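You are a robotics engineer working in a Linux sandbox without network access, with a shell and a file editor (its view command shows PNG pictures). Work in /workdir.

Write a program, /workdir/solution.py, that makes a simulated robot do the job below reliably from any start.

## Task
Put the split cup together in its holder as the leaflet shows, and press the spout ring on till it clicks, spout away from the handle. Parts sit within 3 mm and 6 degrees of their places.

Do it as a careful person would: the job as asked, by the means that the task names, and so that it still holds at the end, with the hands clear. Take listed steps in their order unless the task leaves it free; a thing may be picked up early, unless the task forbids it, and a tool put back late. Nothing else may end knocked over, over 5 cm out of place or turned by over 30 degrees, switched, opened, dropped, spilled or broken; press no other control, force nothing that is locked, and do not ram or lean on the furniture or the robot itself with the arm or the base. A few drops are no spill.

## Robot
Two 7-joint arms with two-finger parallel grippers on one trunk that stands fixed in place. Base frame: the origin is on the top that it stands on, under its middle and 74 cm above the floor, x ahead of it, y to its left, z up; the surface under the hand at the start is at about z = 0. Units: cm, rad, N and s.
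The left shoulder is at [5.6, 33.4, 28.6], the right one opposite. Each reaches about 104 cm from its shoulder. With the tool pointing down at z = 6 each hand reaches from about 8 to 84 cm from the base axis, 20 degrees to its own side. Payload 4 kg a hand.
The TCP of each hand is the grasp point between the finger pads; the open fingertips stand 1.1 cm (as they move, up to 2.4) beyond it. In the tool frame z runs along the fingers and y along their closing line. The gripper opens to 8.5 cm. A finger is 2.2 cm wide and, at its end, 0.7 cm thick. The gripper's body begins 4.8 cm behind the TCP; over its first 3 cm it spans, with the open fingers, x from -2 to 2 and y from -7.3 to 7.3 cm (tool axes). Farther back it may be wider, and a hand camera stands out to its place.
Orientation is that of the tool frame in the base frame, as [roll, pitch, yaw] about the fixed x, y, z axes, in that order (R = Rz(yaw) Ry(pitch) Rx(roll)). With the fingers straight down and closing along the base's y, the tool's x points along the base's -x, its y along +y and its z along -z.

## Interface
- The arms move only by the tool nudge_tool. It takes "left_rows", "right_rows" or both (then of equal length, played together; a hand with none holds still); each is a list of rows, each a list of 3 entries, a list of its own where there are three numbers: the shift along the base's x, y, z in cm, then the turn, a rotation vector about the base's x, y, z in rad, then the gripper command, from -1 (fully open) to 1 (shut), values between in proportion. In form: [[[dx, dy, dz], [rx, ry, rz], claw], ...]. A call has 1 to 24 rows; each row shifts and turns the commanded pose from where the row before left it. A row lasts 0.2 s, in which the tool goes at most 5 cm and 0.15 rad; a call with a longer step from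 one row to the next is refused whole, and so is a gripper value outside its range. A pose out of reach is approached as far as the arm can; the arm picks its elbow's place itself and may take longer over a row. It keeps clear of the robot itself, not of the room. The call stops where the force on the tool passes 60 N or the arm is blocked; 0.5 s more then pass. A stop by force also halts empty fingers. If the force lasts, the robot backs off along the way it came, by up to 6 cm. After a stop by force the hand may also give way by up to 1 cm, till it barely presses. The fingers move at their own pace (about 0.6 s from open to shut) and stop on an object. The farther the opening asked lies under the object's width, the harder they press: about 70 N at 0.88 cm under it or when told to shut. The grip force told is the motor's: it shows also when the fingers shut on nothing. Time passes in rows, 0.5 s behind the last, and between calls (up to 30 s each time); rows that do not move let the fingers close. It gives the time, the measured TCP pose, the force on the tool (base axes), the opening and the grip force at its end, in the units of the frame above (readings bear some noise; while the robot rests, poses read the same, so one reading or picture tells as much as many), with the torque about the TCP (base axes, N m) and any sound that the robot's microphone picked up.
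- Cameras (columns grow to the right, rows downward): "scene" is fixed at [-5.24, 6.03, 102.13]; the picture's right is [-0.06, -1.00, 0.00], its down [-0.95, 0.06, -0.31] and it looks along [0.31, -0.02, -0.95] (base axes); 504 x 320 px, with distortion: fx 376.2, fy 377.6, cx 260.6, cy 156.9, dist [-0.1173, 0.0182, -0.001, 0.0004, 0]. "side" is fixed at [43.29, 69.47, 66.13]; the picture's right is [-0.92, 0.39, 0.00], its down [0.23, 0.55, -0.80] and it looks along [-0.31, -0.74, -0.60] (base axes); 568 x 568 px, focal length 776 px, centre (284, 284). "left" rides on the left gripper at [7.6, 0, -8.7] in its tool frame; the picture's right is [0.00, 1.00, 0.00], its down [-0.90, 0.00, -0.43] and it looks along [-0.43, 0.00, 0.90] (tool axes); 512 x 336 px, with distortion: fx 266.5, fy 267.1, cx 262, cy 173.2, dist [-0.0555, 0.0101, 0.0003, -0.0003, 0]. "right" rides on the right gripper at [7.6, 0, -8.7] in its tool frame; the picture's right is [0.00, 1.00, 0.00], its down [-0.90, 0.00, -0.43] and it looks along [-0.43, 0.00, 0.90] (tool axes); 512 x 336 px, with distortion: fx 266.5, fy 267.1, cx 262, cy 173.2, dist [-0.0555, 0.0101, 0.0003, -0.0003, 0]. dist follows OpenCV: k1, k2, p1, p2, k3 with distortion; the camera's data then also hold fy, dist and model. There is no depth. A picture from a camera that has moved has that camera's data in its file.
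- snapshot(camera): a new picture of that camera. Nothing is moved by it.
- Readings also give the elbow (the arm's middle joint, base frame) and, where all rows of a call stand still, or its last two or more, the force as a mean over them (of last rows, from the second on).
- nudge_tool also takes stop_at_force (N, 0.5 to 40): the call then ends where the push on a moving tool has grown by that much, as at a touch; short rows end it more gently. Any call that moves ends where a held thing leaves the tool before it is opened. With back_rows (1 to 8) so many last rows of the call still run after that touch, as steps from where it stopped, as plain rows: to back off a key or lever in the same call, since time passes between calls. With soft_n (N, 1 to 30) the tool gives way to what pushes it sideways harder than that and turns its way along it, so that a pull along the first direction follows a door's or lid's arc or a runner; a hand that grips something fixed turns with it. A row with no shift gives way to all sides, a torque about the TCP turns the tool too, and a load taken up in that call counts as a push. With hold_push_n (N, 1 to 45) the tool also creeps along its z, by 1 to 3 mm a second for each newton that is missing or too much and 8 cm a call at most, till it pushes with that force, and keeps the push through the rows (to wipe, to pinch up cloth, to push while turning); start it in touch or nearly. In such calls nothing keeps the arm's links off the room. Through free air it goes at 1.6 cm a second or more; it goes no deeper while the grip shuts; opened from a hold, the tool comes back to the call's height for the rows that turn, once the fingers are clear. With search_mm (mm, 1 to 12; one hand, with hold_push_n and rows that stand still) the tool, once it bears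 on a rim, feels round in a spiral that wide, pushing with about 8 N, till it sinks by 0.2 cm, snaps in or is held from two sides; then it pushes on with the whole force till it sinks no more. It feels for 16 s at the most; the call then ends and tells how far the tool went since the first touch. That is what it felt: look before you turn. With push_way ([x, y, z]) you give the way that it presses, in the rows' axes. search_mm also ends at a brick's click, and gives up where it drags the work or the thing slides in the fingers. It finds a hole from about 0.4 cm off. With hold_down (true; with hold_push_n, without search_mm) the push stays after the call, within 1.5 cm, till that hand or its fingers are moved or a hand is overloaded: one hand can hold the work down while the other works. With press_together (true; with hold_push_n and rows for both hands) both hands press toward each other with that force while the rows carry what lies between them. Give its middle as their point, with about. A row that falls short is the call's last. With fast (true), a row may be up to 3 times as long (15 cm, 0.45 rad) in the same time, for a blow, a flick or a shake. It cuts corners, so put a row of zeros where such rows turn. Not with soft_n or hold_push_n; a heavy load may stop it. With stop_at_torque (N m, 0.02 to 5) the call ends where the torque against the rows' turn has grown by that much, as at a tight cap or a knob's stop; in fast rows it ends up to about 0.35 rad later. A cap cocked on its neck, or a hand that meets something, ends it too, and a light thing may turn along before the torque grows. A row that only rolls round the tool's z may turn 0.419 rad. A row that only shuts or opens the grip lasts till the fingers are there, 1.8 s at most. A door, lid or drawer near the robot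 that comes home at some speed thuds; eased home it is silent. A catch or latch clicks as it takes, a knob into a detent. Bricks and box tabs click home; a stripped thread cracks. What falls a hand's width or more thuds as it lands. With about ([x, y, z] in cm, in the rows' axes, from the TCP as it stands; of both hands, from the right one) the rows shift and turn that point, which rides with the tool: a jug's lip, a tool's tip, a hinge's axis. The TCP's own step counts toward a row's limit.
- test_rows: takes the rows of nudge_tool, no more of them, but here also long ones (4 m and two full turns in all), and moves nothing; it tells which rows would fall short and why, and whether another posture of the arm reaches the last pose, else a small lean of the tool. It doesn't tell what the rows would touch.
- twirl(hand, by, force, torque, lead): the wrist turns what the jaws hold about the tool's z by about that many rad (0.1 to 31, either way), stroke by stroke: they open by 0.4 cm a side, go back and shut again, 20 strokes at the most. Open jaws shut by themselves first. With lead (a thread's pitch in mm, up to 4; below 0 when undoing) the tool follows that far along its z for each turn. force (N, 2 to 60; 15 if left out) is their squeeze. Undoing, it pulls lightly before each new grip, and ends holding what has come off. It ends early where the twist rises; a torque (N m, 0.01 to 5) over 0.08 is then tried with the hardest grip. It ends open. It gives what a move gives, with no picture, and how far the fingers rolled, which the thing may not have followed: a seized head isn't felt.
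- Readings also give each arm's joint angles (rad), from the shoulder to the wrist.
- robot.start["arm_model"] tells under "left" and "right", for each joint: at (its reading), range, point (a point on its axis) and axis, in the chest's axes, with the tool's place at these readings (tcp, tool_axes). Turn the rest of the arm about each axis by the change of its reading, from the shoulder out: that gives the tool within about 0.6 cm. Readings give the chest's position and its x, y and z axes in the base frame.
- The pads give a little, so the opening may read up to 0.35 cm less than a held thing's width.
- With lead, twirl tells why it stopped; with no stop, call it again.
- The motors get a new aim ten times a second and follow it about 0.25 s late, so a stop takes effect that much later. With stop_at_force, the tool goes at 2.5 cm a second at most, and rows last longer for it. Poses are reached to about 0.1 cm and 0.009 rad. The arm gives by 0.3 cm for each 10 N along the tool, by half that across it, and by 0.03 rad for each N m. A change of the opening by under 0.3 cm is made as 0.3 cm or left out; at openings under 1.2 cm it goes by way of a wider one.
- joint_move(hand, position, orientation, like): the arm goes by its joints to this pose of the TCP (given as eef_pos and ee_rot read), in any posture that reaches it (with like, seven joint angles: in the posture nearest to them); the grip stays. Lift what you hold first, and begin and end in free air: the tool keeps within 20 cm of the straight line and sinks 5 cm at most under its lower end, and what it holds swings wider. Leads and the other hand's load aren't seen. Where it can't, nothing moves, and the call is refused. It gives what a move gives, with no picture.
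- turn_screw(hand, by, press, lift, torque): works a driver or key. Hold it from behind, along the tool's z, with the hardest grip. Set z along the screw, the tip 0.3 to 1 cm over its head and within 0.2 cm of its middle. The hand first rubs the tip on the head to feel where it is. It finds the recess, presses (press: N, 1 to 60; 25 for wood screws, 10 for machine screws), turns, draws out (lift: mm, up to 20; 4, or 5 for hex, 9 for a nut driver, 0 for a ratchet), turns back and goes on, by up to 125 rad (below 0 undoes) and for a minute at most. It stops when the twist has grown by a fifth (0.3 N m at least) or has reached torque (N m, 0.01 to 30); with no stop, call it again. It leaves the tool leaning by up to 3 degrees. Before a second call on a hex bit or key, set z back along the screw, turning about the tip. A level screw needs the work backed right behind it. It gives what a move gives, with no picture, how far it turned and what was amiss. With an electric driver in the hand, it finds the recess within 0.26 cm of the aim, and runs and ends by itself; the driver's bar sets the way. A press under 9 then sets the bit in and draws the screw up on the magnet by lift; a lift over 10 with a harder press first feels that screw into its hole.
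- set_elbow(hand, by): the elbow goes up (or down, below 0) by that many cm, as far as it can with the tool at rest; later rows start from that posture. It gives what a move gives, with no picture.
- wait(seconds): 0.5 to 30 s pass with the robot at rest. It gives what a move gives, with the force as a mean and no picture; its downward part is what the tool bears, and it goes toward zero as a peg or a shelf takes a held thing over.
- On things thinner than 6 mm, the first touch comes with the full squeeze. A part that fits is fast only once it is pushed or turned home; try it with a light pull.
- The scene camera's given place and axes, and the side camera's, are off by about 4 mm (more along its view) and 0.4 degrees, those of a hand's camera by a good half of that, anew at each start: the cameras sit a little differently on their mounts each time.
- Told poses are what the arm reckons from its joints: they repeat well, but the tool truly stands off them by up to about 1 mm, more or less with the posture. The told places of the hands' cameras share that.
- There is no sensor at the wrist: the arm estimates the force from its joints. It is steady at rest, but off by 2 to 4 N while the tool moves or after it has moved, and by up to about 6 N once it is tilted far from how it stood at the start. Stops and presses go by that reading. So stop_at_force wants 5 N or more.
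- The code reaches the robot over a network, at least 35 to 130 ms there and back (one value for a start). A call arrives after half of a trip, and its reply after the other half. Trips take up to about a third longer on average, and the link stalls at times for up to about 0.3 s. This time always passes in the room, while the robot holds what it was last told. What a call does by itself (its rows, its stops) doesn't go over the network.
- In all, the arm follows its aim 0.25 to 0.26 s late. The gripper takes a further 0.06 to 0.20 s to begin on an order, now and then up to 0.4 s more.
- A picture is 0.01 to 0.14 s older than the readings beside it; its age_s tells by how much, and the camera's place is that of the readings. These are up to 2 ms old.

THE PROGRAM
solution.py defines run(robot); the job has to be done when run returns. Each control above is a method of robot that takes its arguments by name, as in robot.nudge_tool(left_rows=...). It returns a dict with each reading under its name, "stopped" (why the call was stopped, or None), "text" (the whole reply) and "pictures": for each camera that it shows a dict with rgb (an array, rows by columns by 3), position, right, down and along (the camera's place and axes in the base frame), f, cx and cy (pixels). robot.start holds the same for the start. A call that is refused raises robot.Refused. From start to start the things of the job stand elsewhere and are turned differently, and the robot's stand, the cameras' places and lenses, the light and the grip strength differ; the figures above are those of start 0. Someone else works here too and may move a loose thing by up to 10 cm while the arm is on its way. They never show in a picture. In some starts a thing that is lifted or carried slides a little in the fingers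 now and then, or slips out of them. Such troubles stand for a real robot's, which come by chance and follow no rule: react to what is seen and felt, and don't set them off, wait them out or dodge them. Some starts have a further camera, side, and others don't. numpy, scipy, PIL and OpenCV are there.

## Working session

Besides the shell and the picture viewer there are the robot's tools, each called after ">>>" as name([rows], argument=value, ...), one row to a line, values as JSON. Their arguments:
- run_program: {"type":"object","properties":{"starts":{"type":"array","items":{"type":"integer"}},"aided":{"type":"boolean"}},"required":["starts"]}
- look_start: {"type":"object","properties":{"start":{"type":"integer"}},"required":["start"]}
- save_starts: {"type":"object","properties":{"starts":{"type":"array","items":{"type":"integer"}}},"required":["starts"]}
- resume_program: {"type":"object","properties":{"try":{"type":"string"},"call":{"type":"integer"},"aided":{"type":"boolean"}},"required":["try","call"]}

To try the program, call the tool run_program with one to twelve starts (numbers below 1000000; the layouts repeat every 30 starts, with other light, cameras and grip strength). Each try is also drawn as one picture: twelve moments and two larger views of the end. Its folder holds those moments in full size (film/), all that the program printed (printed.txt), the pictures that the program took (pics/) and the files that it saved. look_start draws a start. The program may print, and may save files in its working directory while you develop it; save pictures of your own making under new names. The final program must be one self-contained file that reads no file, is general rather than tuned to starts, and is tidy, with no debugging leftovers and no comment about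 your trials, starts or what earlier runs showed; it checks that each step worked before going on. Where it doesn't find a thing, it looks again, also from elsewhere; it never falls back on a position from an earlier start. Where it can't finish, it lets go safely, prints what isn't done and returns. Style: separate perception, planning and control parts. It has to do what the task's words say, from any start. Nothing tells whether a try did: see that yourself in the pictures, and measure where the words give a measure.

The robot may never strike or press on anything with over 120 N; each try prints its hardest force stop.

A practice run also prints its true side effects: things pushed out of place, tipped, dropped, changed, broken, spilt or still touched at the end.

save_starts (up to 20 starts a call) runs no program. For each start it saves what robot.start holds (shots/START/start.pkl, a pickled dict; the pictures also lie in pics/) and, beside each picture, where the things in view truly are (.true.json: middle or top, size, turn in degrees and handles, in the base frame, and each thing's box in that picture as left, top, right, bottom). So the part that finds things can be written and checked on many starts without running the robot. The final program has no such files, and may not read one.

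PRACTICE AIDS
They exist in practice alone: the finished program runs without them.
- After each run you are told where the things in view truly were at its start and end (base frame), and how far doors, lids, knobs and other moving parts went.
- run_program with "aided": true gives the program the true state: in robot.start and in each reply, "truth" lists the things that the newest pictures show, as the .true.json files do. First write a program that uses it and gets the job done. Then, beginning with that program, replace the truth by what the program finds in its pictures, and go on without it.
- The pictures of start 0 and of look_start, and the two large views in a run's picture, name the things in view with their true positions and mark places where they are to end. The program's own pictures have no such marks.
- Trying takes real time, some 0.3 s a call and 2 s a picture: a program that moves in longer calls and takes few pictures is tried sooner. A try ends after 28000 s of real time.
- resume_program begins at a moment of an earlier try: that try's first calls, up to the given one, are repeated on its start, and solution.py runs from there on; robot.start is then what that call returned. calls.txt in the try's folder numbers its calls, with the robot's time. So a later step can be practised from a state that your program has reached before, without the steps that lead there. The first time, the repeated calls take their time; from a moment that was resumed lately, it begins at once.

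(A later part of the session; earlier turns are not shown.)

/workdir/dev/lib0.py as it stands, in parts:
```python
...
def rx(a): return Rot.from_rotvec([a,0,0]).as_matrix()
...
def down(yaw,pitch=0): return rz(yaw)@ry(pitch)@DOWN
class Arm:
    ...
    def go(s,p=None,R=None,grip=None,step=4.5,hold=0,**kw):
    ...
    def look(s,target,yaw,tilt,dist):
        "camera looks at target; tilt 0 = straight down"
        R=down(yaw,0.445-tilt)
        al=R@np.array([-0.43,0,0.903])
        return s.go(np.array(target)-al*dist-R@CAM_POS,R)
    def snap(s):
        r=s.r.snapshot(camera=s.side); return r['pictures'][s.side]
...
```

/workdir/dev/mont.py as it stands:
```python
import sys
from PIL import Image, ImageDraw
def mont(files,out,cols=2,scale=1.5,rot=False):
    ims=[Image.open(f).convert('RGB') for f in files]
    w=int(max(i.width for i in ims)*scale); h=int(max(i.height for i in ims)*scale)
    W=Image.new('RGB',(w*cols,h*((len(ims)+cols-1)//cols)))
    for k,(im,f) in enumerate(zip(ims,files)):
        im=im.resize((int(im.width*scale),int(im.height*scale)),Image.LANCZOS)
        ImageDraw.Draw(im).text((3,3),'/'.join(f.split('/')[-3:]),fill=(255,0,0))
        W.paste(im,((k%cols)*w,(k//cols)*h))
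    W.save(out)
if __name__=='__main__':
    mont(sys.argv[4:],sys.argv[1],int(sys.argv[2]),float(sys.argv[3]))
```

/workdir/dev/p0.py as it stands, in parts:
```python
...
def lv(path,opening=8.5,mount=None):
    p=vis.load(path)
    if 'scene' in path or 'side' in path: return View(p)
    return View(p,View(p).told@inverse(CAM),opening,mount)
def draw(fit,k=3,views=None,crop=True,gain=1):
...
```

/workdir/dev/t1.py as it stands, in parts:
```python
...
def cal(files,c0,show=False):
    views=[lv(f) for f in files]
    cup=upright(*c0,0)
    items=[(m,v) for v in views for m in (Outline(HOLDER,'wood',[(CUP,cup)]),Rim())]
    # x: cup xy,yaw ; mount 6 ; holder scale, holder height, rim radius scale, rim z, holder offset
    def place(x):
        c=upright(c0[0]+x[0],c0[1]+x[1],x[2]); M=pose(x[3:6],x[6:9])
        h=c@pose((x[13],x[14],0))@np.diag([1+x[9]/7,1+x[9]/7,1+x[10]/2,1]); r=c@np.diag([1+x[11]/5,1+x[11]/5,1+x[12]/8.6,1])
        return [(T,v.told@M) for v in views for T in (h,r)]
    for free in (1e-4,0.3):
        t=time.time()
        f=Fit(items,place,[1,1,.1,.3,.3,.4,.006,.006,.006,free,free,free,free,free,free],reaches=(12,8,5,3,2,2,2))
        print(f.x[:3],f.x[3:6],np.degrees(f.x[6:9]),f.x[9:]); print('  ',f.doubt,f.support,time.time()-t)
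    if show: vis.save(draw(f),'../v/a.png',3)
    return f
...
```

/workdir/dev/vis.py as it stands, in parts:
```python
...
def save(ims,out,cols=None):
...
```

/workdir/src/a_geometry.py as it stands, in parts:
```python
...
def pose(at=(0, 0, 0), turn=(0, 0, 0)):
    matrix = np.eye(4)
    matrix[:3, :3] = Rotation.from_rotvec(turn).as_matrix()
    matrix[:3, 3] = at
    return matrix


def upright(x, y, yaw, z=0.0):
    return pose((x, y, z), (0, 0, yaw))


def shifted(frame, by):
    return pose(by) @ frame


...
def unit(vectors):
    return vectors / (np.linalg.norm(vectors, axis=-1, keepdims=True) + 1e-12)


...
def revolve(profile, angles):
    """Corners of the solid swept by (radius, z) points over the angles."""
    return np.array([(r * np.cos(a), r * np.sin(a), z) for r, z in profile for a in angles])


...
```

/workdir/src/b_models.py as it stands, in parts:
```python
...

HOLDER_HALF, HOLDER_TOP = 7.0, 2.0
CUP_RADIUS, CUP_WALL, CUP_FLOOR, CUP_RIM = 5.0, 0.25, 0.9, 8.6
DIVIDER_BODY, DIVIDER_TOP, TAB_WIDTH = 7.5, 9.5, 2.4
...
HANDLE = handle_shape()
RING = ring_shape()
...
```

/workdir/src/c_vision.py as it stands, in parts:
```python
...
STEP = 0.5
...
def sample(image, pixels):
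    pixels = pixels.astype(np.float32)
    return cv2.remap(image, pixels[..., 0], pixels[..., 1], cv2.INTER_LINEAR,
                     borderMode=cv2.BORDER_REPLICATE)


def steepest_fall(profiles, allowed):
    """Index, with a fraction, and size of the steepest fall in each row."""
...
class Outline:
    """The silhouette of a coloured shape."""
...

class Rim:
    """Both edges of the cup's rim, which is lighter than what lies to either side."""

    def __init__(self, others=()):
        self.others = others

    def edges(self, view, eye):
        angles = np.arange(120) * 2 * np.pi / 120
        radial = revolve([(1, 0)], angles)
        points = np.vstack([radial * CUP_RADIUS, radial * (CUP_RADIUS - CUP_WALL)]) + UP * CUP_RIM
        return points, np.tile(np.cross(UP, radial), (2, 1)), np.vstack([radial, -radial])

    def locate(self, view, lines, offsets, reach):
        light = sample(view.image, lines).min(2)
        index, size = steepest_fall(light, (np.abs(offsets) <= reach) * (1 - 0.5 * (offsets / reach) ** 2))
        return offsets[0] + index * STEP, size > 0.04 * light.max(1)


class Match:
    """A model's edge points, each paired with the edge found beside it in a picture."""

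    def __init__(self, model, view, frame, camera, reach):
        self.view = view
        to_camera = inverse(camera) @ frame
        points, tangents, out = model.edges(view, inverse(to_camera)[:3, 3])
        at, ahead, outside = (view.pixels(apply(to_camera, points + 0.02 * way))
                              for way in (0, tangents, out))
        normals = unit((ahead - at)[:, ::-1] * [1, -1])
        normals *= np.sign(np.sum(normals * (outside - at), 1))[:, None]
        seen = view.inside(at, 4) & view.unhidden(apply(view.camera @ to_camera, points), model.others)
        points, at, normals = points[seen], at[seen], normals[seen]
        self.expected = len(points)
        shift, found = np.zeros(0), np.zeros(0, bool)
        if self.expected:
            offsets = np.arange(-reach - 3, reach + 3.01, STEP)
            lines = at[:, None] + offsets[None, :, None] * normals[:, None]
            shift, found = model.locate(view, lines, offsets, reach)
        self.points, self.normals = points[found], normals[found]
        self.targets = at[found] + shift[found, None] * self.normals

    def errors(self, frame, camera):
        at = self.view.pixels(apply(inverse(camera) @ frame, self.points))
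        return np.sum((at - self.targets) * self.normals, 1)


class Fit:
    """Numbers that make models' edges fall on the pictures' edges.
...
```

View /workdir/v/a.png

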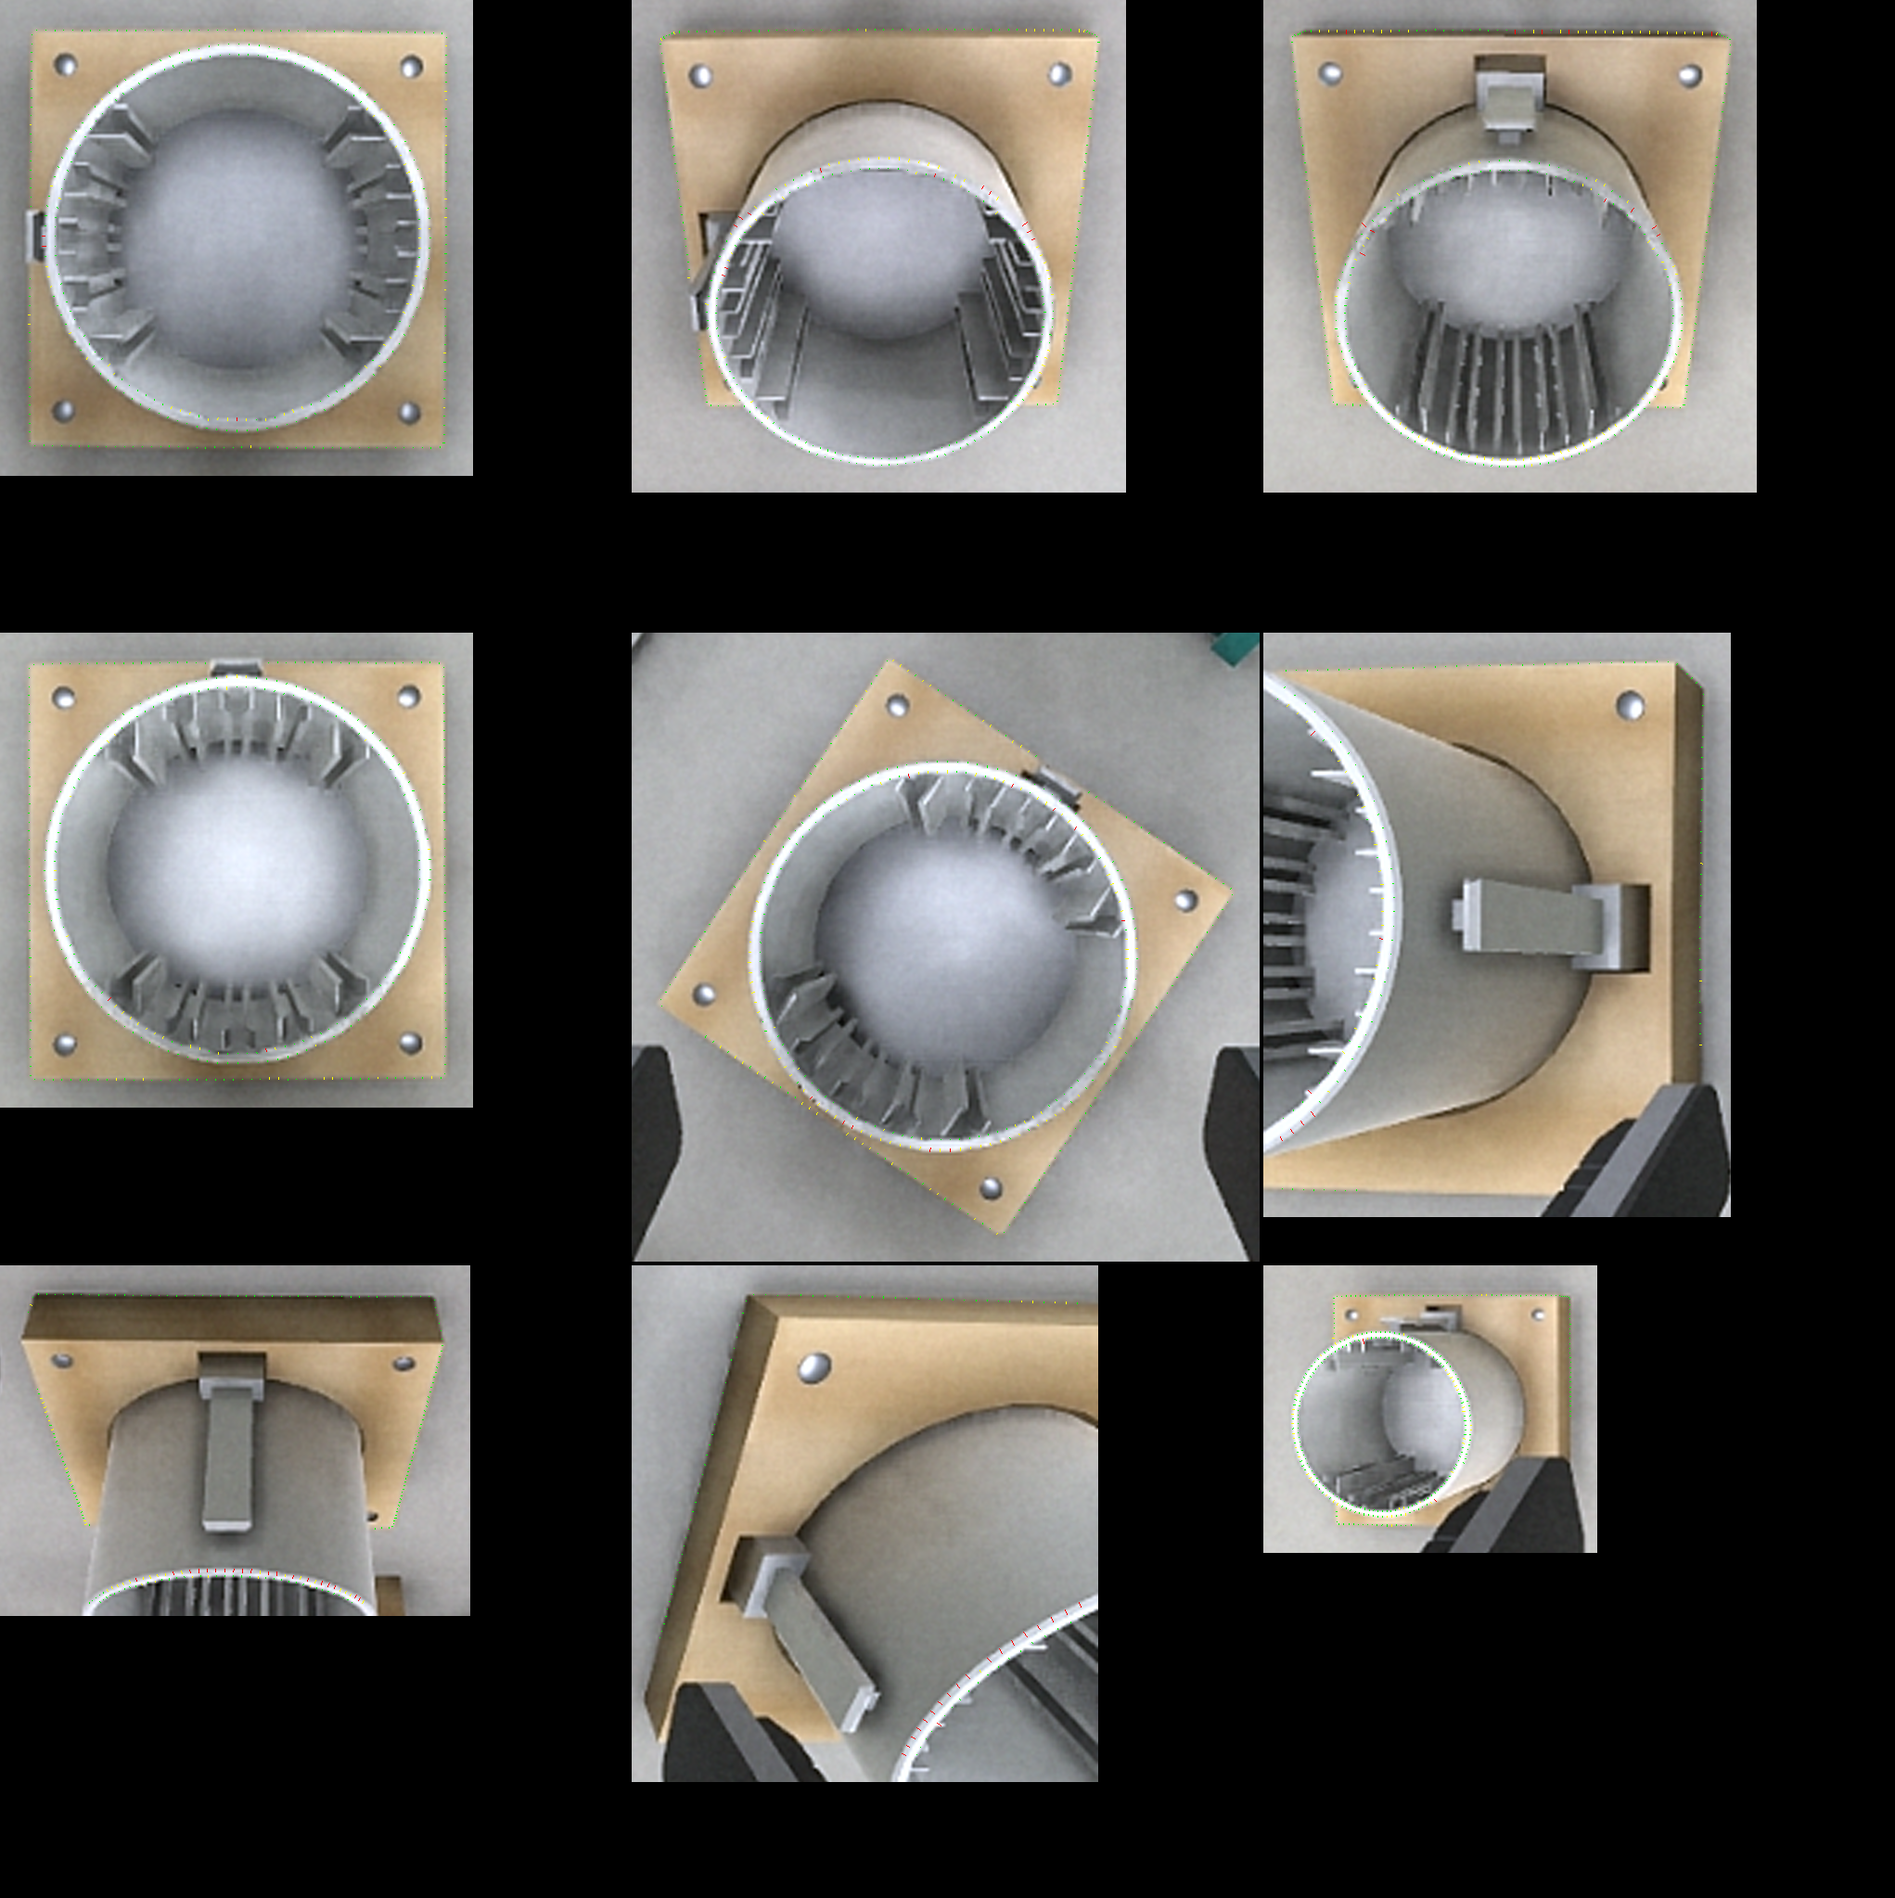

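```bash
cd /workdir; python3 - <<'E'
import re
s=open('src/b_models.py').read()
s=s.replace("HOLDER_HALF, HOLDER_TOP = 7.0, 2.0","HOLDER_HALF, HOLDER_TOP = 7.2, 2.0")
s=s.replace("CUP_RADIUS, CUP_WALL, CUP_FLOOR, CUP_RIM = 5.0, 0.25, 0.9, 8.6","CUP_RADIUS, CUP_FLOOR, CUP_RIM = 5.0, 0.9, 8.6\nRIM_MIDDLE = 4.82")
open('src/b_models.py','w').write(s)
s=open('src/c_vision.py').read()
a=s.index('class Rim:'); b=s.index('class Match:')
s=s[:a]+'''class Rim:
    """The middle line of the cup's rim, which is lighter than what lies to either side."""

    def __init__(self, others=()):
        self.others = others

    def edges(self, view, eye):
        radial = revolve([(1, 0)], np.arange(180) * 2 * np.pi / 180)
        return radial * RIM_MIDDLE + UP * CUP_RIM, np.cross(UP, radial), radial

    def locate(self, view, lines, offsets, reach):
        light = sample(view.image, lines).min(2)
        kernel = np.array([[-1, -1, -1, 0, 0, 2, 2, 2, 0, 0, -1, -1, -1]], np.float32)
        ridge = cv2.filter2D(light, -1, kernel, borderType=cv2.BORDER_REPLICATE)
        crest = (ridge * (np.abs(offsets) <= reach) * (1 - 0.4 * (offsets / reach) ** 2)).argmax(1)
        steps = np.arange(len(offsets)) - crest[:, None]
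        outer, fall = steepest_fall(light, (steps >= 0) & (steps <= 6))
        inner, rise = steepest_fall(-light, (steps <= 0) & (steps >= -6))
        return offsets[0] + (inner + outer) / 2 * STEP, np.minimum(rise, fall) > 0.04 * light.max(1)


'''+s[b:]
open('src/c_vision.py','w').write(s)
E
cat > dev/t2.py <<'E'
from p0 import *
import t1,sys
def groups(f,key,dirs):
    G={}
    for m,(T,C) in zip(f.matches,f.places):
        e=m.errors(T,C); P=m.points.copy()
        D=dirs(P); J=[]
        for d in D:
            m.points=P+1e-3*d; J.append((m.errors(T,C)-e)/1e-3)
        m.points=P; J=np.array(J).T
        for p,ee,j in zip(P,e,J): G.setdefault(key(p),[]).append((ee,*j))
    for k,v in sorted(G.items()):
        v=np.array(v)
        if len(v)<12: continue
        w=np.ones(len(v))
        for i in range(8):
            A=(v[:,1:]*w[:,None]).T@v[:,1:]+np.eye(v.shape[1]-1)*25; d=-np.linalg.solve(A,(v[:,1:]*w[:,None]).T@v[:,0]); r=v[:,0]+v[:,1:]@d; w=1/(1+r**2)
        print(k,len(v),'move',d,'+-',np.sqrt(np.diag(np.linalg.inv(A))),'rms',np.median(abs(r)).round(2))
P='../runs/005_start6/pics/'
f=t1.cal([P+f'{n:03d}_right.png' for n in (5,8,10,12,15,21,28,32,53)],(25,5)); M6=pose(f.x[3:6],f.x[6:9])
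P0='../runs/004_start0/pics/'
f=t1.cal([P0+f'{n:03d}_right.png' for n in (3,5,8,10,14,17)],(20,0)); M0=pose(f.x[3:6],f.x[6:9])
f=t1.cal([P0+f'{n:03d}_left.png' for n in (25,27,30,32,34)],(20,0)); M0L=pose(f.x[3:6],f.x[6:9])
def fit(model,views,T0):
    n=len(views)
    f=Fit([(model,v) for v in views],lambda x:[(shifted(T0,[x[0]+x[3+2*i],x[1]+x[4+2*i],0])@pose(turn=[0,0,x[2]]),v.camera) for i,v in enumerate(views)],[1,1,.2]+[0.02]*2*n,reaches=(8,5,4,4))
    print(f.x,f.support); return f
if 'h' in sys.argv[1]:
  f=fit(Outline(HANDLE,'teal'),[lv(P+f'{n:03d}_right.png',mount=M6) for n in (5,8,15,21,25,28,30,32,35)],upright(24,-11,np.radians(-96)))
  C=np.unique(np.abs(HANDLE.corners).round(2),axis=0)
  def key(p):
    p=np.array([abs(p[0]),p[1],p[2]]).round(2)
    return tuple(float(c) if np.abs((np.abs(HANDLE.corners[:,i]) if i==0 else HANDLE.corners[:,i])-c).min()<0.006 else 99 for i,c in enumerate(p))
  groups(f,key,lambda P:[np.c_[np.sign(P[:,0]),0*P[:,:2]],np.array([0,1,0]),np.array([0,0,1])])
  vis.save(draw(f,4),'../v/a.png',5)
if 'r' in sys.argv[1]:
  c=np.array([29.2,-28.6,0])+0.8*np.array([-np.sin(np.radians(-133)),np.cos(np.radians(-133)),0])
  f=fit(Outline(RING,'teal'),[lv(P+f'{n:03d}_right.png',mount=M6) for n in (21,32,38,40,43,45,47)],upright(c[0],c[1],np.radians(-133)))
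  groups(f,lambda p:(round(float(np.hypot(*p[:2])),1),round(float(p[2]),1)),lambda P:[unit(P*[1,1,0]),np.array([0,0,1])])
  ims=draw(f,2)
  c=np.array([22.5,-22.2,0])+0.8*np.array([-np.sin(np.radians(-128)),np.cos(np.radians(-128)),0])
  f=fit(Outline(RING,'teal'),[lv(P0+f'{n:03d}_right.png',mount=M0) for n in (3,5,14,17,20)],upright(c[0],c[1],np.radians(-128)))
  groups(f,lambda p:(round(float(np.hypot(*p[:2])),1),round(float(p[2]),1)),lambda P:[unit(P*[1,1,0]),np.array([0,0,1])])
  vis.save(ims+draw(f,2),'../v/b.png',4)
E
cd dev; sed -i 's/for free in (1e-4,0.3)/for free in (0.3,1e-4)/; s/print(.  .,f.doubt,f.support,time.time()-t)/print("  ",f.support.round(2))/' t1.py; python3 t2.py hr
```

```text
[-0.031 -0.07   0.   ] [ 0.042 -0.001  0.485] [-0.188 -0.041 -0.137] [-0.015 -0.006 -0.    -0.071 -0.001 -0.022]
   [1.   0.99 0.99 0.91 0.95 0.96 1.   0.99 0.97 0.99 0.99 0.98 1.   1.   1.   0.61 0.98 0.99]
[-0.03  -0.071  0.   ] [ 0.035 -0.007  0.424] [-0.215 -0.032 -0.123] [-0.  0. -0. -0.  0.  0.]
   [1.   0.98 0.99 0.92 0.99 0.94 1.   0.98 0.97 0.99 0.99 0.98 1.   1.   1.   0.96 0.98 0.99]
[-0.085  0.08   0.007] [-0.027  0.13  -0.286] [ 0.018  0.241 -0.164] [-0.039  0.137 -0.014  0.054 -0.032  0.037]
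   [1.   0.99 1.   0.92 1.   0.97 1.   1.   0.57 0.61 0.78 0.  ]
[-0.106  0.105  0.003] [ 0.129  0.125 -0.293] [ 0.042 -0.105  0.028] [-0. -0. -0.  0. -0.  0.]
   [1.   0.98 1.   0.92 1.   0.97 0.97 0.99 0.93 0.51 1.   0.  ]
[-0.092  0.007 -0.001] [-0.059 -0.213  0.095] [-0.084  0.003 -0.043] [ 0.031 -0.043  0.021 -0.047 -0.005 -0.057]
   [0.89 0.91 0.99 0.73 0.74 0.79 0.99 1.   0.87 0.84]
[-0.1   -0.031  0.001] [-0.197 -0.202 -0.05 ] [-0.051  0.297 -0.055] [-0.  0.  0. -0.  0. -0.]
   [0.86 0.91 0.99 0.76 0.64 0.73 0.96 1.   0.87 0.84]
[-0.083 -0.018  0.002 -0.005 -0.013  0.02   0.005  0.011 -0.007  0.008 -0.015 -0.012 -0.002 -0.011  0.005 -0.026  0.019  0.014 -0.015  0.     0.023] [0.837 0.914 0.925 0.964 0.972 0.87  0.912 0.931 0.963]
(0.35, -2.2, 99) 54 move [-0.003  0.003  0.   ] +- [0.022 0.016 0.2  ] rms 0.18
(0.35, 99, 0.0) 13 move [0.014 0.    0.103] +- [0.029 0.2   0.103] rms 0.28
(0.58, 1.2, 99) 43 move [-0.017 -0.144 -0.   ] +- [0.047 0.016 0.2  ] rms 0.15
(0.58, 2.2, 99) 148 move [-0.027 -0.027  0.   ] +- [0.03 0.01 0.2 ] rms 0.15
(0.6, 99, 4.8) 24 move [-0.014  0.    -0.014] +- [0.142 0.2   0.141] rms 0.07
(0.7, 99, 0.1) 118 move [-0.064  0.002  0.014] +- [0.052 0.2   0.096] rms 0.44
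(0.7, 99, 0.7) 68 move [ 0.012  0.    -0.016] +- [0.072 0.2   0.11 ] rms 0.32
(0.7, 99, 4.1) 60 move [-0.014 -0.    -0.051] +- [0.059 0.2   0.086] rms 0.16
(0.7, 99, 4.7) 225 move [-0.01  -0.001 -0.023] +- [0.006 0.2   0.017] rms 0.1
(0.72, 2.06, 99) 72 move [-0.087  0.063  0.   ] +- [0.015 0.026 0.2  ] rms 0.26
(0.72, 99, 0.14) 25 move [-0.029  0.     0.077] +- [0.076 0.2   0.14 ] rms 0.27
(0.72, 99, 4.66) 55 move [ 0.001  0.    -0.03 ] +- [0.012 0.2   0.036] rms 0.09
(1.12, -2.2, 99) 560 move [-0.018  0.014  0.   ] +- [0.006 0.005 0.2  ] rms 0.13
(1.12, -1.5, 99) 41 move [-0.011  0.016  0.   ] +- [0.011 0.166 0.2  ] rms 0.07
(1.12, -1.07, 99) 65 move [ 0.035 -0.051 -0.   ] +- [0.039 0.018 0.2  ] rms 0.38
(1.12, 99, 0.0) 55 move [-0.061  0.     0.013] +- [0.06  0.2   0.115] rms 0.18
(1.12, 99, 4.8) 143 move [-0.018  0.001  0.011] +- [0.007 0.2   0.019] rms 0.1
(99, -2.2, 0.0) 51 move [ 0.    -0.011  0.029] +- [0.2   0.038 0.105] rms 0.1
(99, -2.2, 4.8) 108 move [0.    0.011 0.048] +- [0.2   0.016 0.095] rms 0.07
(99, -1.5, 4.8) 12 move [0.    0.015 0.001] +- [0.2   0.027 0.198] rms 0.11
(99, -1.07, 0.0) 19 move [ 0.    -0.048  0.048] +- [0.2   0.031 0.187] rms 0.44
(99, -1.07, 4.8) 14 move [ 0.     0.005 -0.023] +- [0.2   0.065 0.116] rms 0.13
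(99, 2.2, 4.66) 81 move [-0.    -0.019 -0.033] +- [0.2   0.012 0.033] rms 0.12
[-0.015  0.008  0.029 -0.013 -0.025  0.032  0.015 -0.005  0.014  0.005  0.004 -0.001 -0.001 -0.006  0.004 -0.012 -0.011] [0.3   0.516 0.606 0.366 0.344 0.57  0.659]
(4.2, 1.0) 15 move [-0.061  0.016] +- [0.036 0.117] rms 0.17
(4.2, 1.2) 20 move [-0.08  -0.047] +- [0.025 0.057] rms 0.43
(4.3, 0.9) 358 move [-0.007 -0.161] +- [0.009 0.026] rms 0.52
(4.3, 1.2) 41 move [-0.053  0.048] +- [0.013 0.058] rms 0.57
(4.4, 2.4) 81 move [-0.079  0.215] +- [0.017 0.038] rms 0.43
(4.7, 2.4) 139 move [-0.098 -0.022] +- [0.023 0.031] rms 0.46
(5.0, 0.0) 65 move [-0.515  0.522] +- [0.059 0.06 ] rms 0.32
(5.4, 0.0) 109 move [-0.115  0.051] +- [0.014 0.032] rms 0.54
(5.4, 0.2) 16 move [-0.057 -0.   ] +- [0.021 0.2  ] rms 0.66
(5.4, 0.5) 14 move [-0.032 -0.   ] +- [0.022 0.2  ] rms 0.52
(5.4, 0.8) 15 move [-0.02 -0.  ] +- [0.021 0.2  ] rms 0.52
(5.4, 1.0) 309 move [-0.02  -0.086] +- [0.012 0.04 ] rms 0.43
(7.0, 2.0) 15 move [-0.055  0.206] +- [0.024 0.072] rms 0.22
(7.0, 2.2) 23 move [-0.008 -0.056] +- [0.027 0.073] rms 0.36
[-0.085  0.03  -0.012  0.02  -0.003 -0.009 -0.006 -0.001 -0.024 -0.004  0.038 -0.007 -0.005] [0.478 0.545 0.444 0.442 0.348]
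(4.2, 1.2) 19 move [-0.076 -0.184] +- [0.041 0.101] rms 0.21
(4.3, 0.9) 201 move [-0.    -0.192] +- [0.017 0.043] rms 0.81
(4.3, 1.2) 33 move [-0.12 -0.18] +- [0.025 0.088] rms 0.57
(4.4, 2.4) 83 move [-0.306 -0.332] +- [0.026 0.054] rms 0.46
(4.7, 2.4) 110 move [-0.08  -0.139] +- [0.042 0.056] rms 0.51
(5.0, 0.0) 47 move [-0.245  0.106] +- [0.122 0.131] rms 0.42
(5.4, 0.0) 94 move [-0.271 -0.383] +- [0.021 0.051] rms 0.38
(5.4, 0.2) 15 move [-0.172 -0.004] +- [0.027 0.2  ] rms 0.44
(5.4, 0.8) 17 move [-0.081 -0.005] +- [0.028 0.2  ] rms 0.66
(5.4, 1.0) 152 move [-0.048 -0.1  ] +- [0.022 0.078] rms 0.61
(7.0, 2.0) 25 move [-0.042  0.057] +- [0.026 0.076] rms 0.29
```

View /workdir/v/b.png

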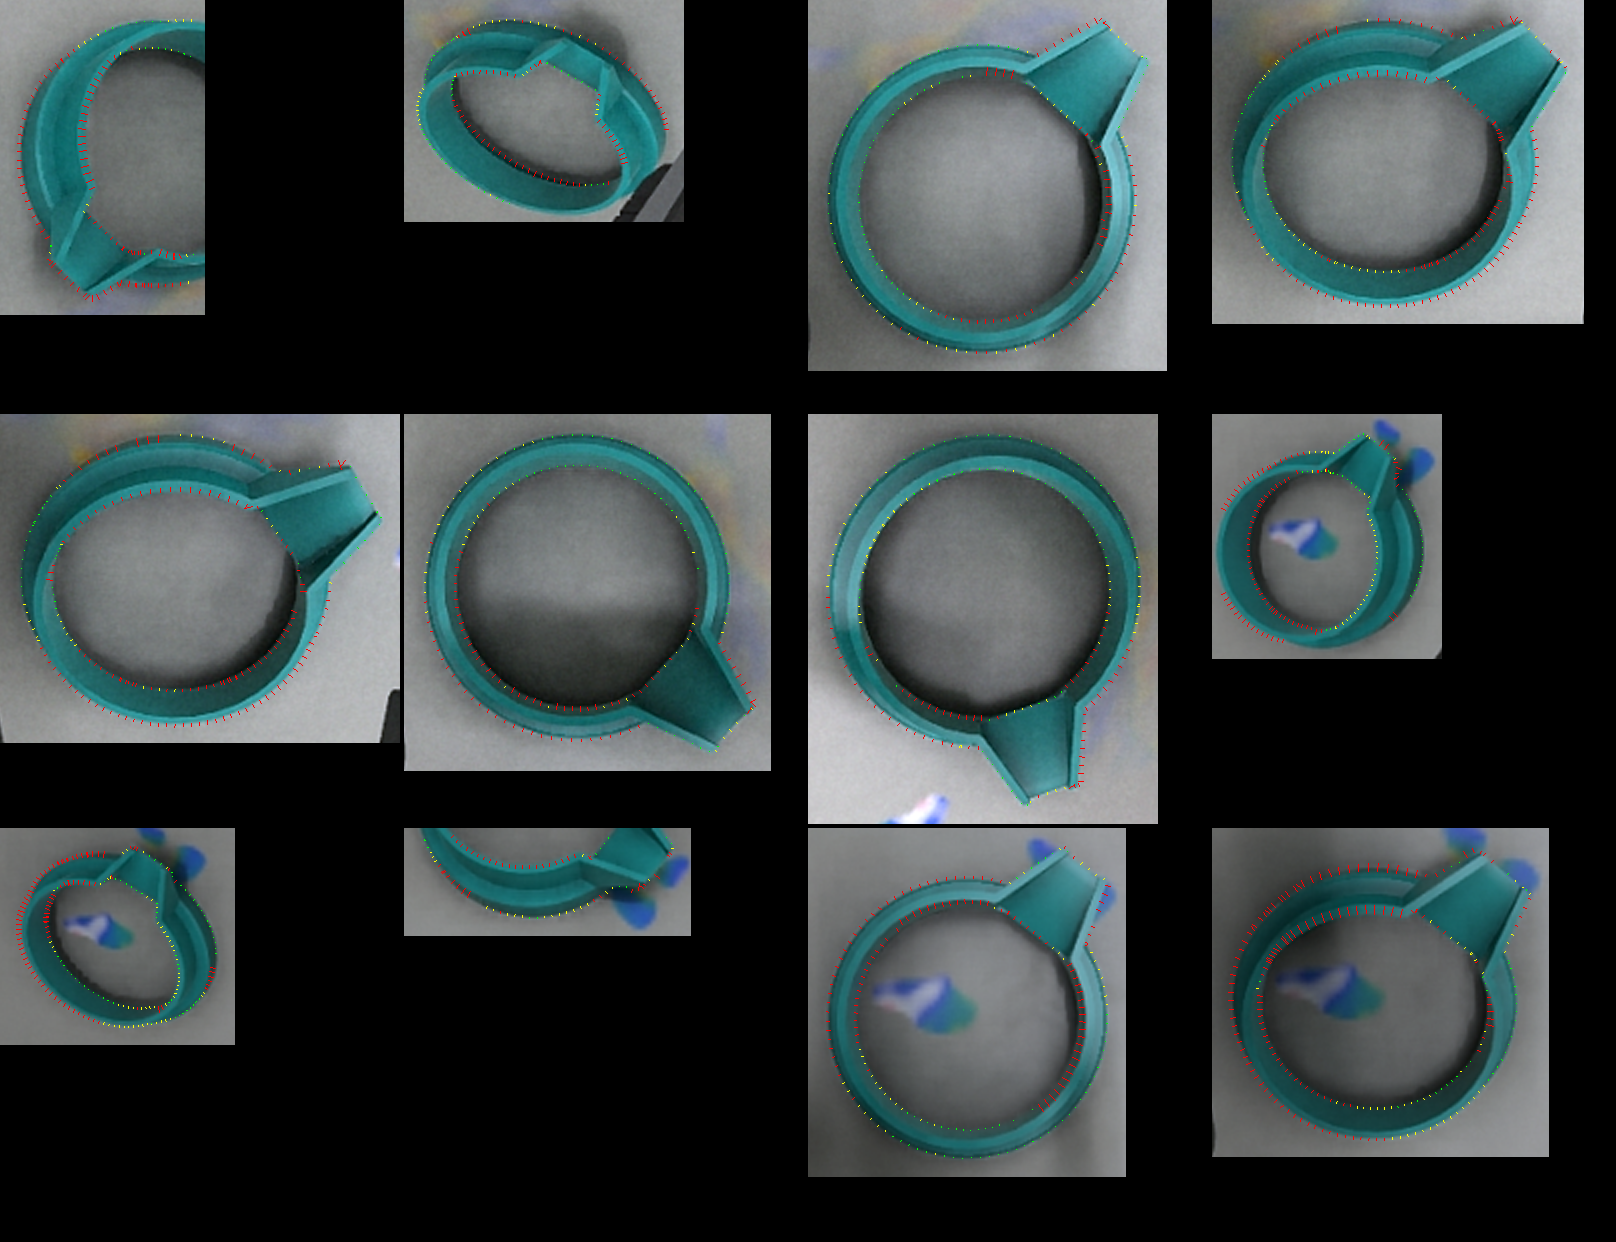

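```bash
cd /workdir; cat > dev/e3.py <<'E'
def run(robot):
    st={'last':robot.start}
    L=Arm(robot,'left',st); R=Arm(robot,'right',st)
    R.go(R.p+[0,0,8]); L.go([40,42,36])
    R.go([29,-22,25])
    print(robot.test_rows(right_rows=[[[0,0,0],[0,0,1.57],-1],[[0,0,-10],[0,0,0],-1]]))
    print(robot.test_rows(right_rows=[[[0,0,0],[0,0,-3.0],-1],[[0,0,0],[0,0,-1.7],-1],[[0,0,-10],[0,0,0],-1]]))
    print(robot.test_rows(right_rows=[[[-20,22,0],[0,0,-1.57],-1],[[0,0,-18],[0,0,0],-1]]))
    a=np.radians(-133); v=np.array([-np.sin(a),np.cos(a),0]); c=np.array([29.2,-28.6,0])+0.8*v
    g=c+4.5*v
    R.go(g+[0,0,14],down(a),grip=0.5); R.snap()
    R.go(g+[0,0,3.95],step=2); R.snap()
    R.go(grip=1); R.snap()
    R.go(g+[0,0,10],step=2); R.snap()
    R.go([28,-8,28],down(0))
    for d in ([0.03,0,0],[0.03,0,0],[0,0.05,0],[0,-0.05,0],[-0.1,0,0],[0,0,-0.05],[0,0,-0.05],[0,0,0.2]):
        R.go(R.p+d)
    R.go(R=down(0.003)); R.go(R=down(0,0.005)); R.go(R=down(0,0))
    R.snap()
    L.go([28,30,34],down(-np.pi/2))
    L.look([28,-12.5,25],-np.pi/2,np.pi/2,21); L.snap()
    R.go(R=down(np.pi/2*-1)); L.snap()
    R.go(R=down(-np.pi*0.9)); L.snap()
    L.go(L.p+[0,8,0])
    R.go(R.p+[0,-4,0],rx(0.7)@R.R); L.snap()
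    L.look([28,-8,28],-np.pi/2,np.pi/2+0.5,20); L.snap()
E
cat dev/lib0.py dev/e3.py > solution.py
```

```text
(no output)
```

>>> run_program(starts=[6], aided=true)

```text
start 6: the program ran to its end; ended at 46 s after 39 calls; force stops 0; side effects: split ring is still touched; picture: runs/006_start6/film.png
truly, at the start (base frame, cm): medium divider middle [23.6, 29.3, 5.4], turned -176.0 degrees; narrow divider middle [17.2, 28.9, 5.4], turned -176.0 degrees; wide divider middle [26.8, 29.5, 5.4], turned -176.0 degrees; medium divider middle [30.0, 29.7, 5.4], turned -176.0 degrees; narrow divider middle [20.4, 29.1, 5.4], turned -176.0 degrees; cup handle middle [24.0, -11.0, 2.4], turned -96.0 degrees; spout ring middle [29.2, -28.6, 1.2], turned -133.0 degrees; cup leaflet middle [50.1, -6.4, 13.3], turned -92.0 degrees; split cup middle [25.0, 4.4, 4.6], turned -180.0 degrees; divider rack middle [23.6, 29.3, 1.3], turned -86.0 degrees
truly, at the end (base frame, cm): medium divider middle [23.6, 29.3, 5.4], turned -176.0 degrees; narrow divider middle [17.2, 28.9, 5.4], turned -176.0 degrees; wide divider middle [26.8, 29.5, 5.4], turned -176.0 degrees; medium divider middle [30.0, 29.7, 5.4], turned -176.0 degrees; narrow divider middle [20.4, 29.1, 5.4], turned -176.0 degrees; cup handle middle [24.0, -11.0, 2.4], turned -96.0 degrees; spout ring middle [26.4, -6.4, 29.3], turned -167.0 degrees; split cup middle [25.0, 4.4, 4.6], turned -180.0 degrees; cup leaflet middle [50.1, -6.4, 13.3], turned -92.0 degrees; divider rack middle [23.6, 29.3, 1.3], turned -86.0 degrees
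0.2] T [-0.04, -0.05, 0.26] w 0.45 31.6 stop None t 16.8 pics []
right go [27.99 -8.05 28.05] err [ 0.01 -0.03 -0.01] 0.004 F [1.0, 0.2, 0.4] T [-0.05, -0.16, 0.24] w 0.45 31.7 stop None t 17.6 pics []
right go [28.03 -8.08 28.04] err [-0.03  0.01  0.01] 0.001 F [1.2, 0.4, 0.3] T [-0.08, -0.14, 0.27] w 0.45 31.5 stop None t 18.3 pics []
right go [28.   -8.02 28.05] err [ 0.03  0.01 -0.05] 0.009 F [1.3, -0.1, -0.1] T [-0.1, -0.06, 0.02] w 0.45 31.7 stop None t 19.1 pics []
right go [28.03 -8.06 28.  ] err [0.   0.08 0.09] 0.0 F [1.3, -0.1, -0.3] T [-0.06, -0.12, -0.08] w 0.45 31.3 stop None t 19.9 pics []
right go [27.93 -7.98 28.09] err [-0.03 -0.05 -0.03] 0.0 F [1.9, 0.0, -0.2] T [0.05, 0.08, -0.13] w 0.45 31.6 stop None t 20.6 pics []
right go [27.9  -8.03 28.01] err [0.01 0.   0.05] 0.0 F [1.7, 0.0, -0.3] T [0.03, 0.06, -0.12] w 0.45 31.3 stop None t 21.4 pics []
right go [27.91 -8.03 28.01] err [-0.01 -0.03 -0.05] 0.0 F [1.9, 0.0, -0.2] T [-0.06, 0.17, -0.01] w 0.45 31.6 stop None t 22.1 pics []
right go [27.9  -8.06 28.16] err [ 0.    0.01 -0.01] 0.0 F [2.1, -0.2, -0.4] T [0.13, 0.23, -0.08] w 0.45 31.3 stop None t 22.9 pics []
right go [27.9  -8.05 28.15] err [ 0.    0.   -0.02] 0.003 F [2.1, -0.2, -0.5] T [0.12, 0.21, -0.07] w 0.45 31.1 stop None t 23.8 pics []
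right go [27.9  -8.05 28.13] err [ 0.    0.   -0.01] 0.005 F [2.2, -0.3, -0.4] T [0.11, 0.26, -0.05] w 0.45 31.3 stop None t 24.6 pics []
right go [27.9  -8.05 28.12] err [0. 0. 0.] 0.004 F [2.2, -0.2, -0.4] T [0.09, 0.29, -0.05] w 0.45 31.5 stop None t 25.3 pics []
left go [28 30 34] err [ 0.09 -0.06 -0.04] 0.005 F [-0.2, -0.3, -0.2] T [-0.04, 0.0, 0.17] w 8.51 0.0 stop None t 28.4 pics []
left go [28.   -2.62 28.13] err [ 0.01  0.07 -0.06] 0.002 F [-1.5, 0.3, -0.8] T [-0.19, -0.26, 0.2] w 8.51 0.0 stop None t 31.2 pics []
right go [27.9  -8.05 28.12] err [0.04 0.11 0.  ] 0.005 F [-0.2, -1.6, -0.4] T [0.05, 0.06, -0.08] w 0.45 31.2 stop None t 34.3 pics []
right go [27.94 -7.94 28.12] err [ 0.02 -0.11 -0.02] 0.002 F [0.3, -0.8, -0.8] T [-0.17, -0.01, 0.19] w 0.45 31.3 stop None t 36.9 pics []
left go [28.01  5.45 28.07] err [ 0.02 -0.08  0.12] 0.008 F [-1.9, 0.2, -0.7] T [-0.22, -0.35, 0.14] w 8.51 0.1 stop None t 38.0 pics []
right go [ 27.96 -12.05  28.1 ] err [0.02 0.05 0.04] 0.004 F [1.9, -0.4, 1.5] T [-0.32, 0.16, 0.3] w 0.45 31.4 stop None t 39.9 pics []
left go [28.    1.29 26.49] err [0.21 2.58 1.12] 0.315 F [-0.3, 0.0, 0.0] T [-0.05, -0.19, 0.14] w 8.51 0.1 stop None t 45.9 pics []
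```

```bash
cd /workdir; head -12 runs/006_start6/printed.txt | cut -c1-900; P=runs/006_start6/pics; F=($(ls $P/*.png | grep -v /000_)); python3 dev/mont.py v/a.png 3 1.1 ${F[@]:1:9}
```

```text
right go [37.45  3.32 38.01] err [0.01 0.03 0.06] 0.002 F [0.6, 0.6, 0.7] T [-0.15, -0.09, 0.05] w 8.51 0.2 stop None t 1.0 pics []
left go [40 42 36] err [-0.08 -0.02  0.06] 0.003 F [-0.4, 0.2, -0.4] T [0.04, -0.13, 0.29] w 8.51 0.0 stop None t 2.0 pics []
right go [ 29 -22  25] err [-0.03 -0.07 -0.06] 0.003 F [1.1, -1.2, -0.2] T [0.01, 0.06, 0.02] w 8.51 0.2 stop None t 4.1 pics []
{'stopped': None, 'text': 'every row is in reach', 'every row is in reach': '', 'truth': [{'name': 'medium divider', 'centre': [23.6, 29.3, 5.4], 'size': [0.3, 8.7, 9.5], 'yaw': -176.0, 'tilt': 0, 'foot_top_z': [0.6, 10.1]}, {'name': 'narrow divider', 'centre': [17.2, 28.9, 5.4], 'size': [0.3, 6.9, 9.5], 'yaw': -176.0, 'tilt': 0, 'foot_top_z': [0.6, 10.1]}, {'name': 'wide divider', 'centre': [26.8, 29.5, 5.4], 'size': [0.3, 9.3, 9.5], 'yaw': -176.0, 'tilt': 0, 'foot_top_z': [0.6, 10.1]}, {'name': 'medium divider', 'centre': [30.0, 29.7, 5.4], 'size': [0.3, 8.7, 9.5], 'yaw': -176.0, 'tilt': 0, 'foot_top_z': [0.6, 10.1]}, {'name': 'narrow divider', 'centre': [20.4, 29.1, 5.4], 'size': [0.3, 6.9, 9.5], 'yaw': -176.0, 'tilt': 0, 'foot_top_z': [0.6, 10.1]}, {'name': 'cup handle', 'centre': [24.0, -11.0, 2.4], 'size': [2.2, 4.4, 4.8], 'yaw': -96.0, 'tilt': 0, 'foot_top_z': [0.0, 4.8]}, {'name'
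{'stopped': None, 'text': 'every row is in reach', 'every row is in reach': '', 'truth': [{'name': 'medium divider', 'centre': [23.6, 29.3, 5.4], 'size': [0.3, 8.7, 9.5], 'yaw': -176.0, 'tilt': 0, 'foot_top_z': [0.6, 10.1]}, {'name': 'narrow divider', 'centre': [17.2, 28.9, 5.4], 'size': [0.3, 6.9, 9.5], 'yaw': -176.0, 'tilt': 0, 'foot_top_z': [0.6, 10.1]}, {'name': 'wide divider', 'centre': [26.8, 29.5, 5.4], 'size': [0.3, 9.3, 9.5], 'yaw': -176.0, 'tilt': 0, 'foot_top_z': [0.6, 10.1]}, {'name': 'medium divider', 'centre': [30.0, 29.7, 5.4], 'size': [0.3, 8.7, 9.5], 'yaw': -176.0, 'tilt': 0, 'foot_top_z': [0.6, 10.1]}, {'name': 'narrow divider', 'centre': [20.4, 29.1, 5.4], 'size': [0.3, 6.9, 9.5], 'yaw': -176.0, 'tilt': 0, 'foot_top_z': [0.6, 10.1]}, {'name': 'cup handle', 'centre': [24.0, -11.0, 2.4], 'size': [2.2, 4.4, 4.8], 'yaw': -96.0, 'tilt': 0, 'foot_top_z': [0.0, 4.8]}, {'name'
{'stopped': None, 'text': "right hand would fall short: row 2 (row 2: the arm would meet the robot's body; short by 0.6 cm and 0.0 rad; no clear posture reaches the last pose from here; it does with the tool turned by [0.0, 0.262, 0.0] rad about the base axes)", 'right hand would fall short': "row 2 (row 2: the arm would meet the robot's body; short by 0.6 cm and 0.0 rad; no clear posture reaches the last pose from here; it does with the tool turned by [0.0, 0.262, 0.0] rad about the base axes)", 'truth': [{'name': 'medium divider', 'centre': [23.6, 29.3, 5.4], 'size': [0.3, 8.7, 9.5], 'yaw': -176.0, 'tilt': 0, 'foot_top_z': [0.6, 10.1]}, {'name': 'narrow divider', 'centre': [17.2, 28.9, 5.4], 'size': [0.3, 6.9, 9.5], 'yaw': -176.0, 'tilt': 0, 'foot_top_z': [0.6, 10.1]}, {'name': 'wide divider', 'centre': [26.8, 29.5, 5.4], 'size': [0.3, 9.3, 9.5], 'yaw': -176.0, 'tilt': 0, 'foot_top_z':
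right go [ 33.08 -32.21  14.  ] err [-0.09 -0.07  0.02] 0.005 F [0.8, -0.2, 1.4] T [-0.14, 0.04, 0.5] w 2.16 0.0 stop None t 8.3 pics []
right go [ 33.08 -32.21   3.95] err [ 0.01 -0.01 -0.04] 0.005 F [1.1, 1.4, 0.8] T [-0.27, 0.01, 0.29] w 2.16 0.1 stop None t 10.1 pics []
right go [ 33.09 -32.22   3.91] err [0.01 0.01 0.03] 0.002 F [1.2, 1.3, 0.7] T [-0.27, 0.04, 0.28] w 0.45 32.1 stop None t 11.3 pics []
right go [ 33.08 -32.21  10.  ] err [0.05 0.01 0.06] 0.002 F [1.5, -1.0, 0.0] T [0.02, -0.04, -0.15] w 0.45 30.7 stop None t 12.8 pics []
right go [28 -8 28] err [-0.04 -0.05  0.05] 0.003 F [1.2, 0.2, 0.2] T [-0.04, -0.05, 0.26] w 0.45 31.6 stop None t 16.8 pics []
right go [27.99 -8.05 28.05] err [ 0.01 -0.03 -0.01] 0.004 F [1.0, 0.2, 0.4] T [-0.05, -0.16, 0.24] w 0.45 31.7 stop None t 17.6 pics []
```

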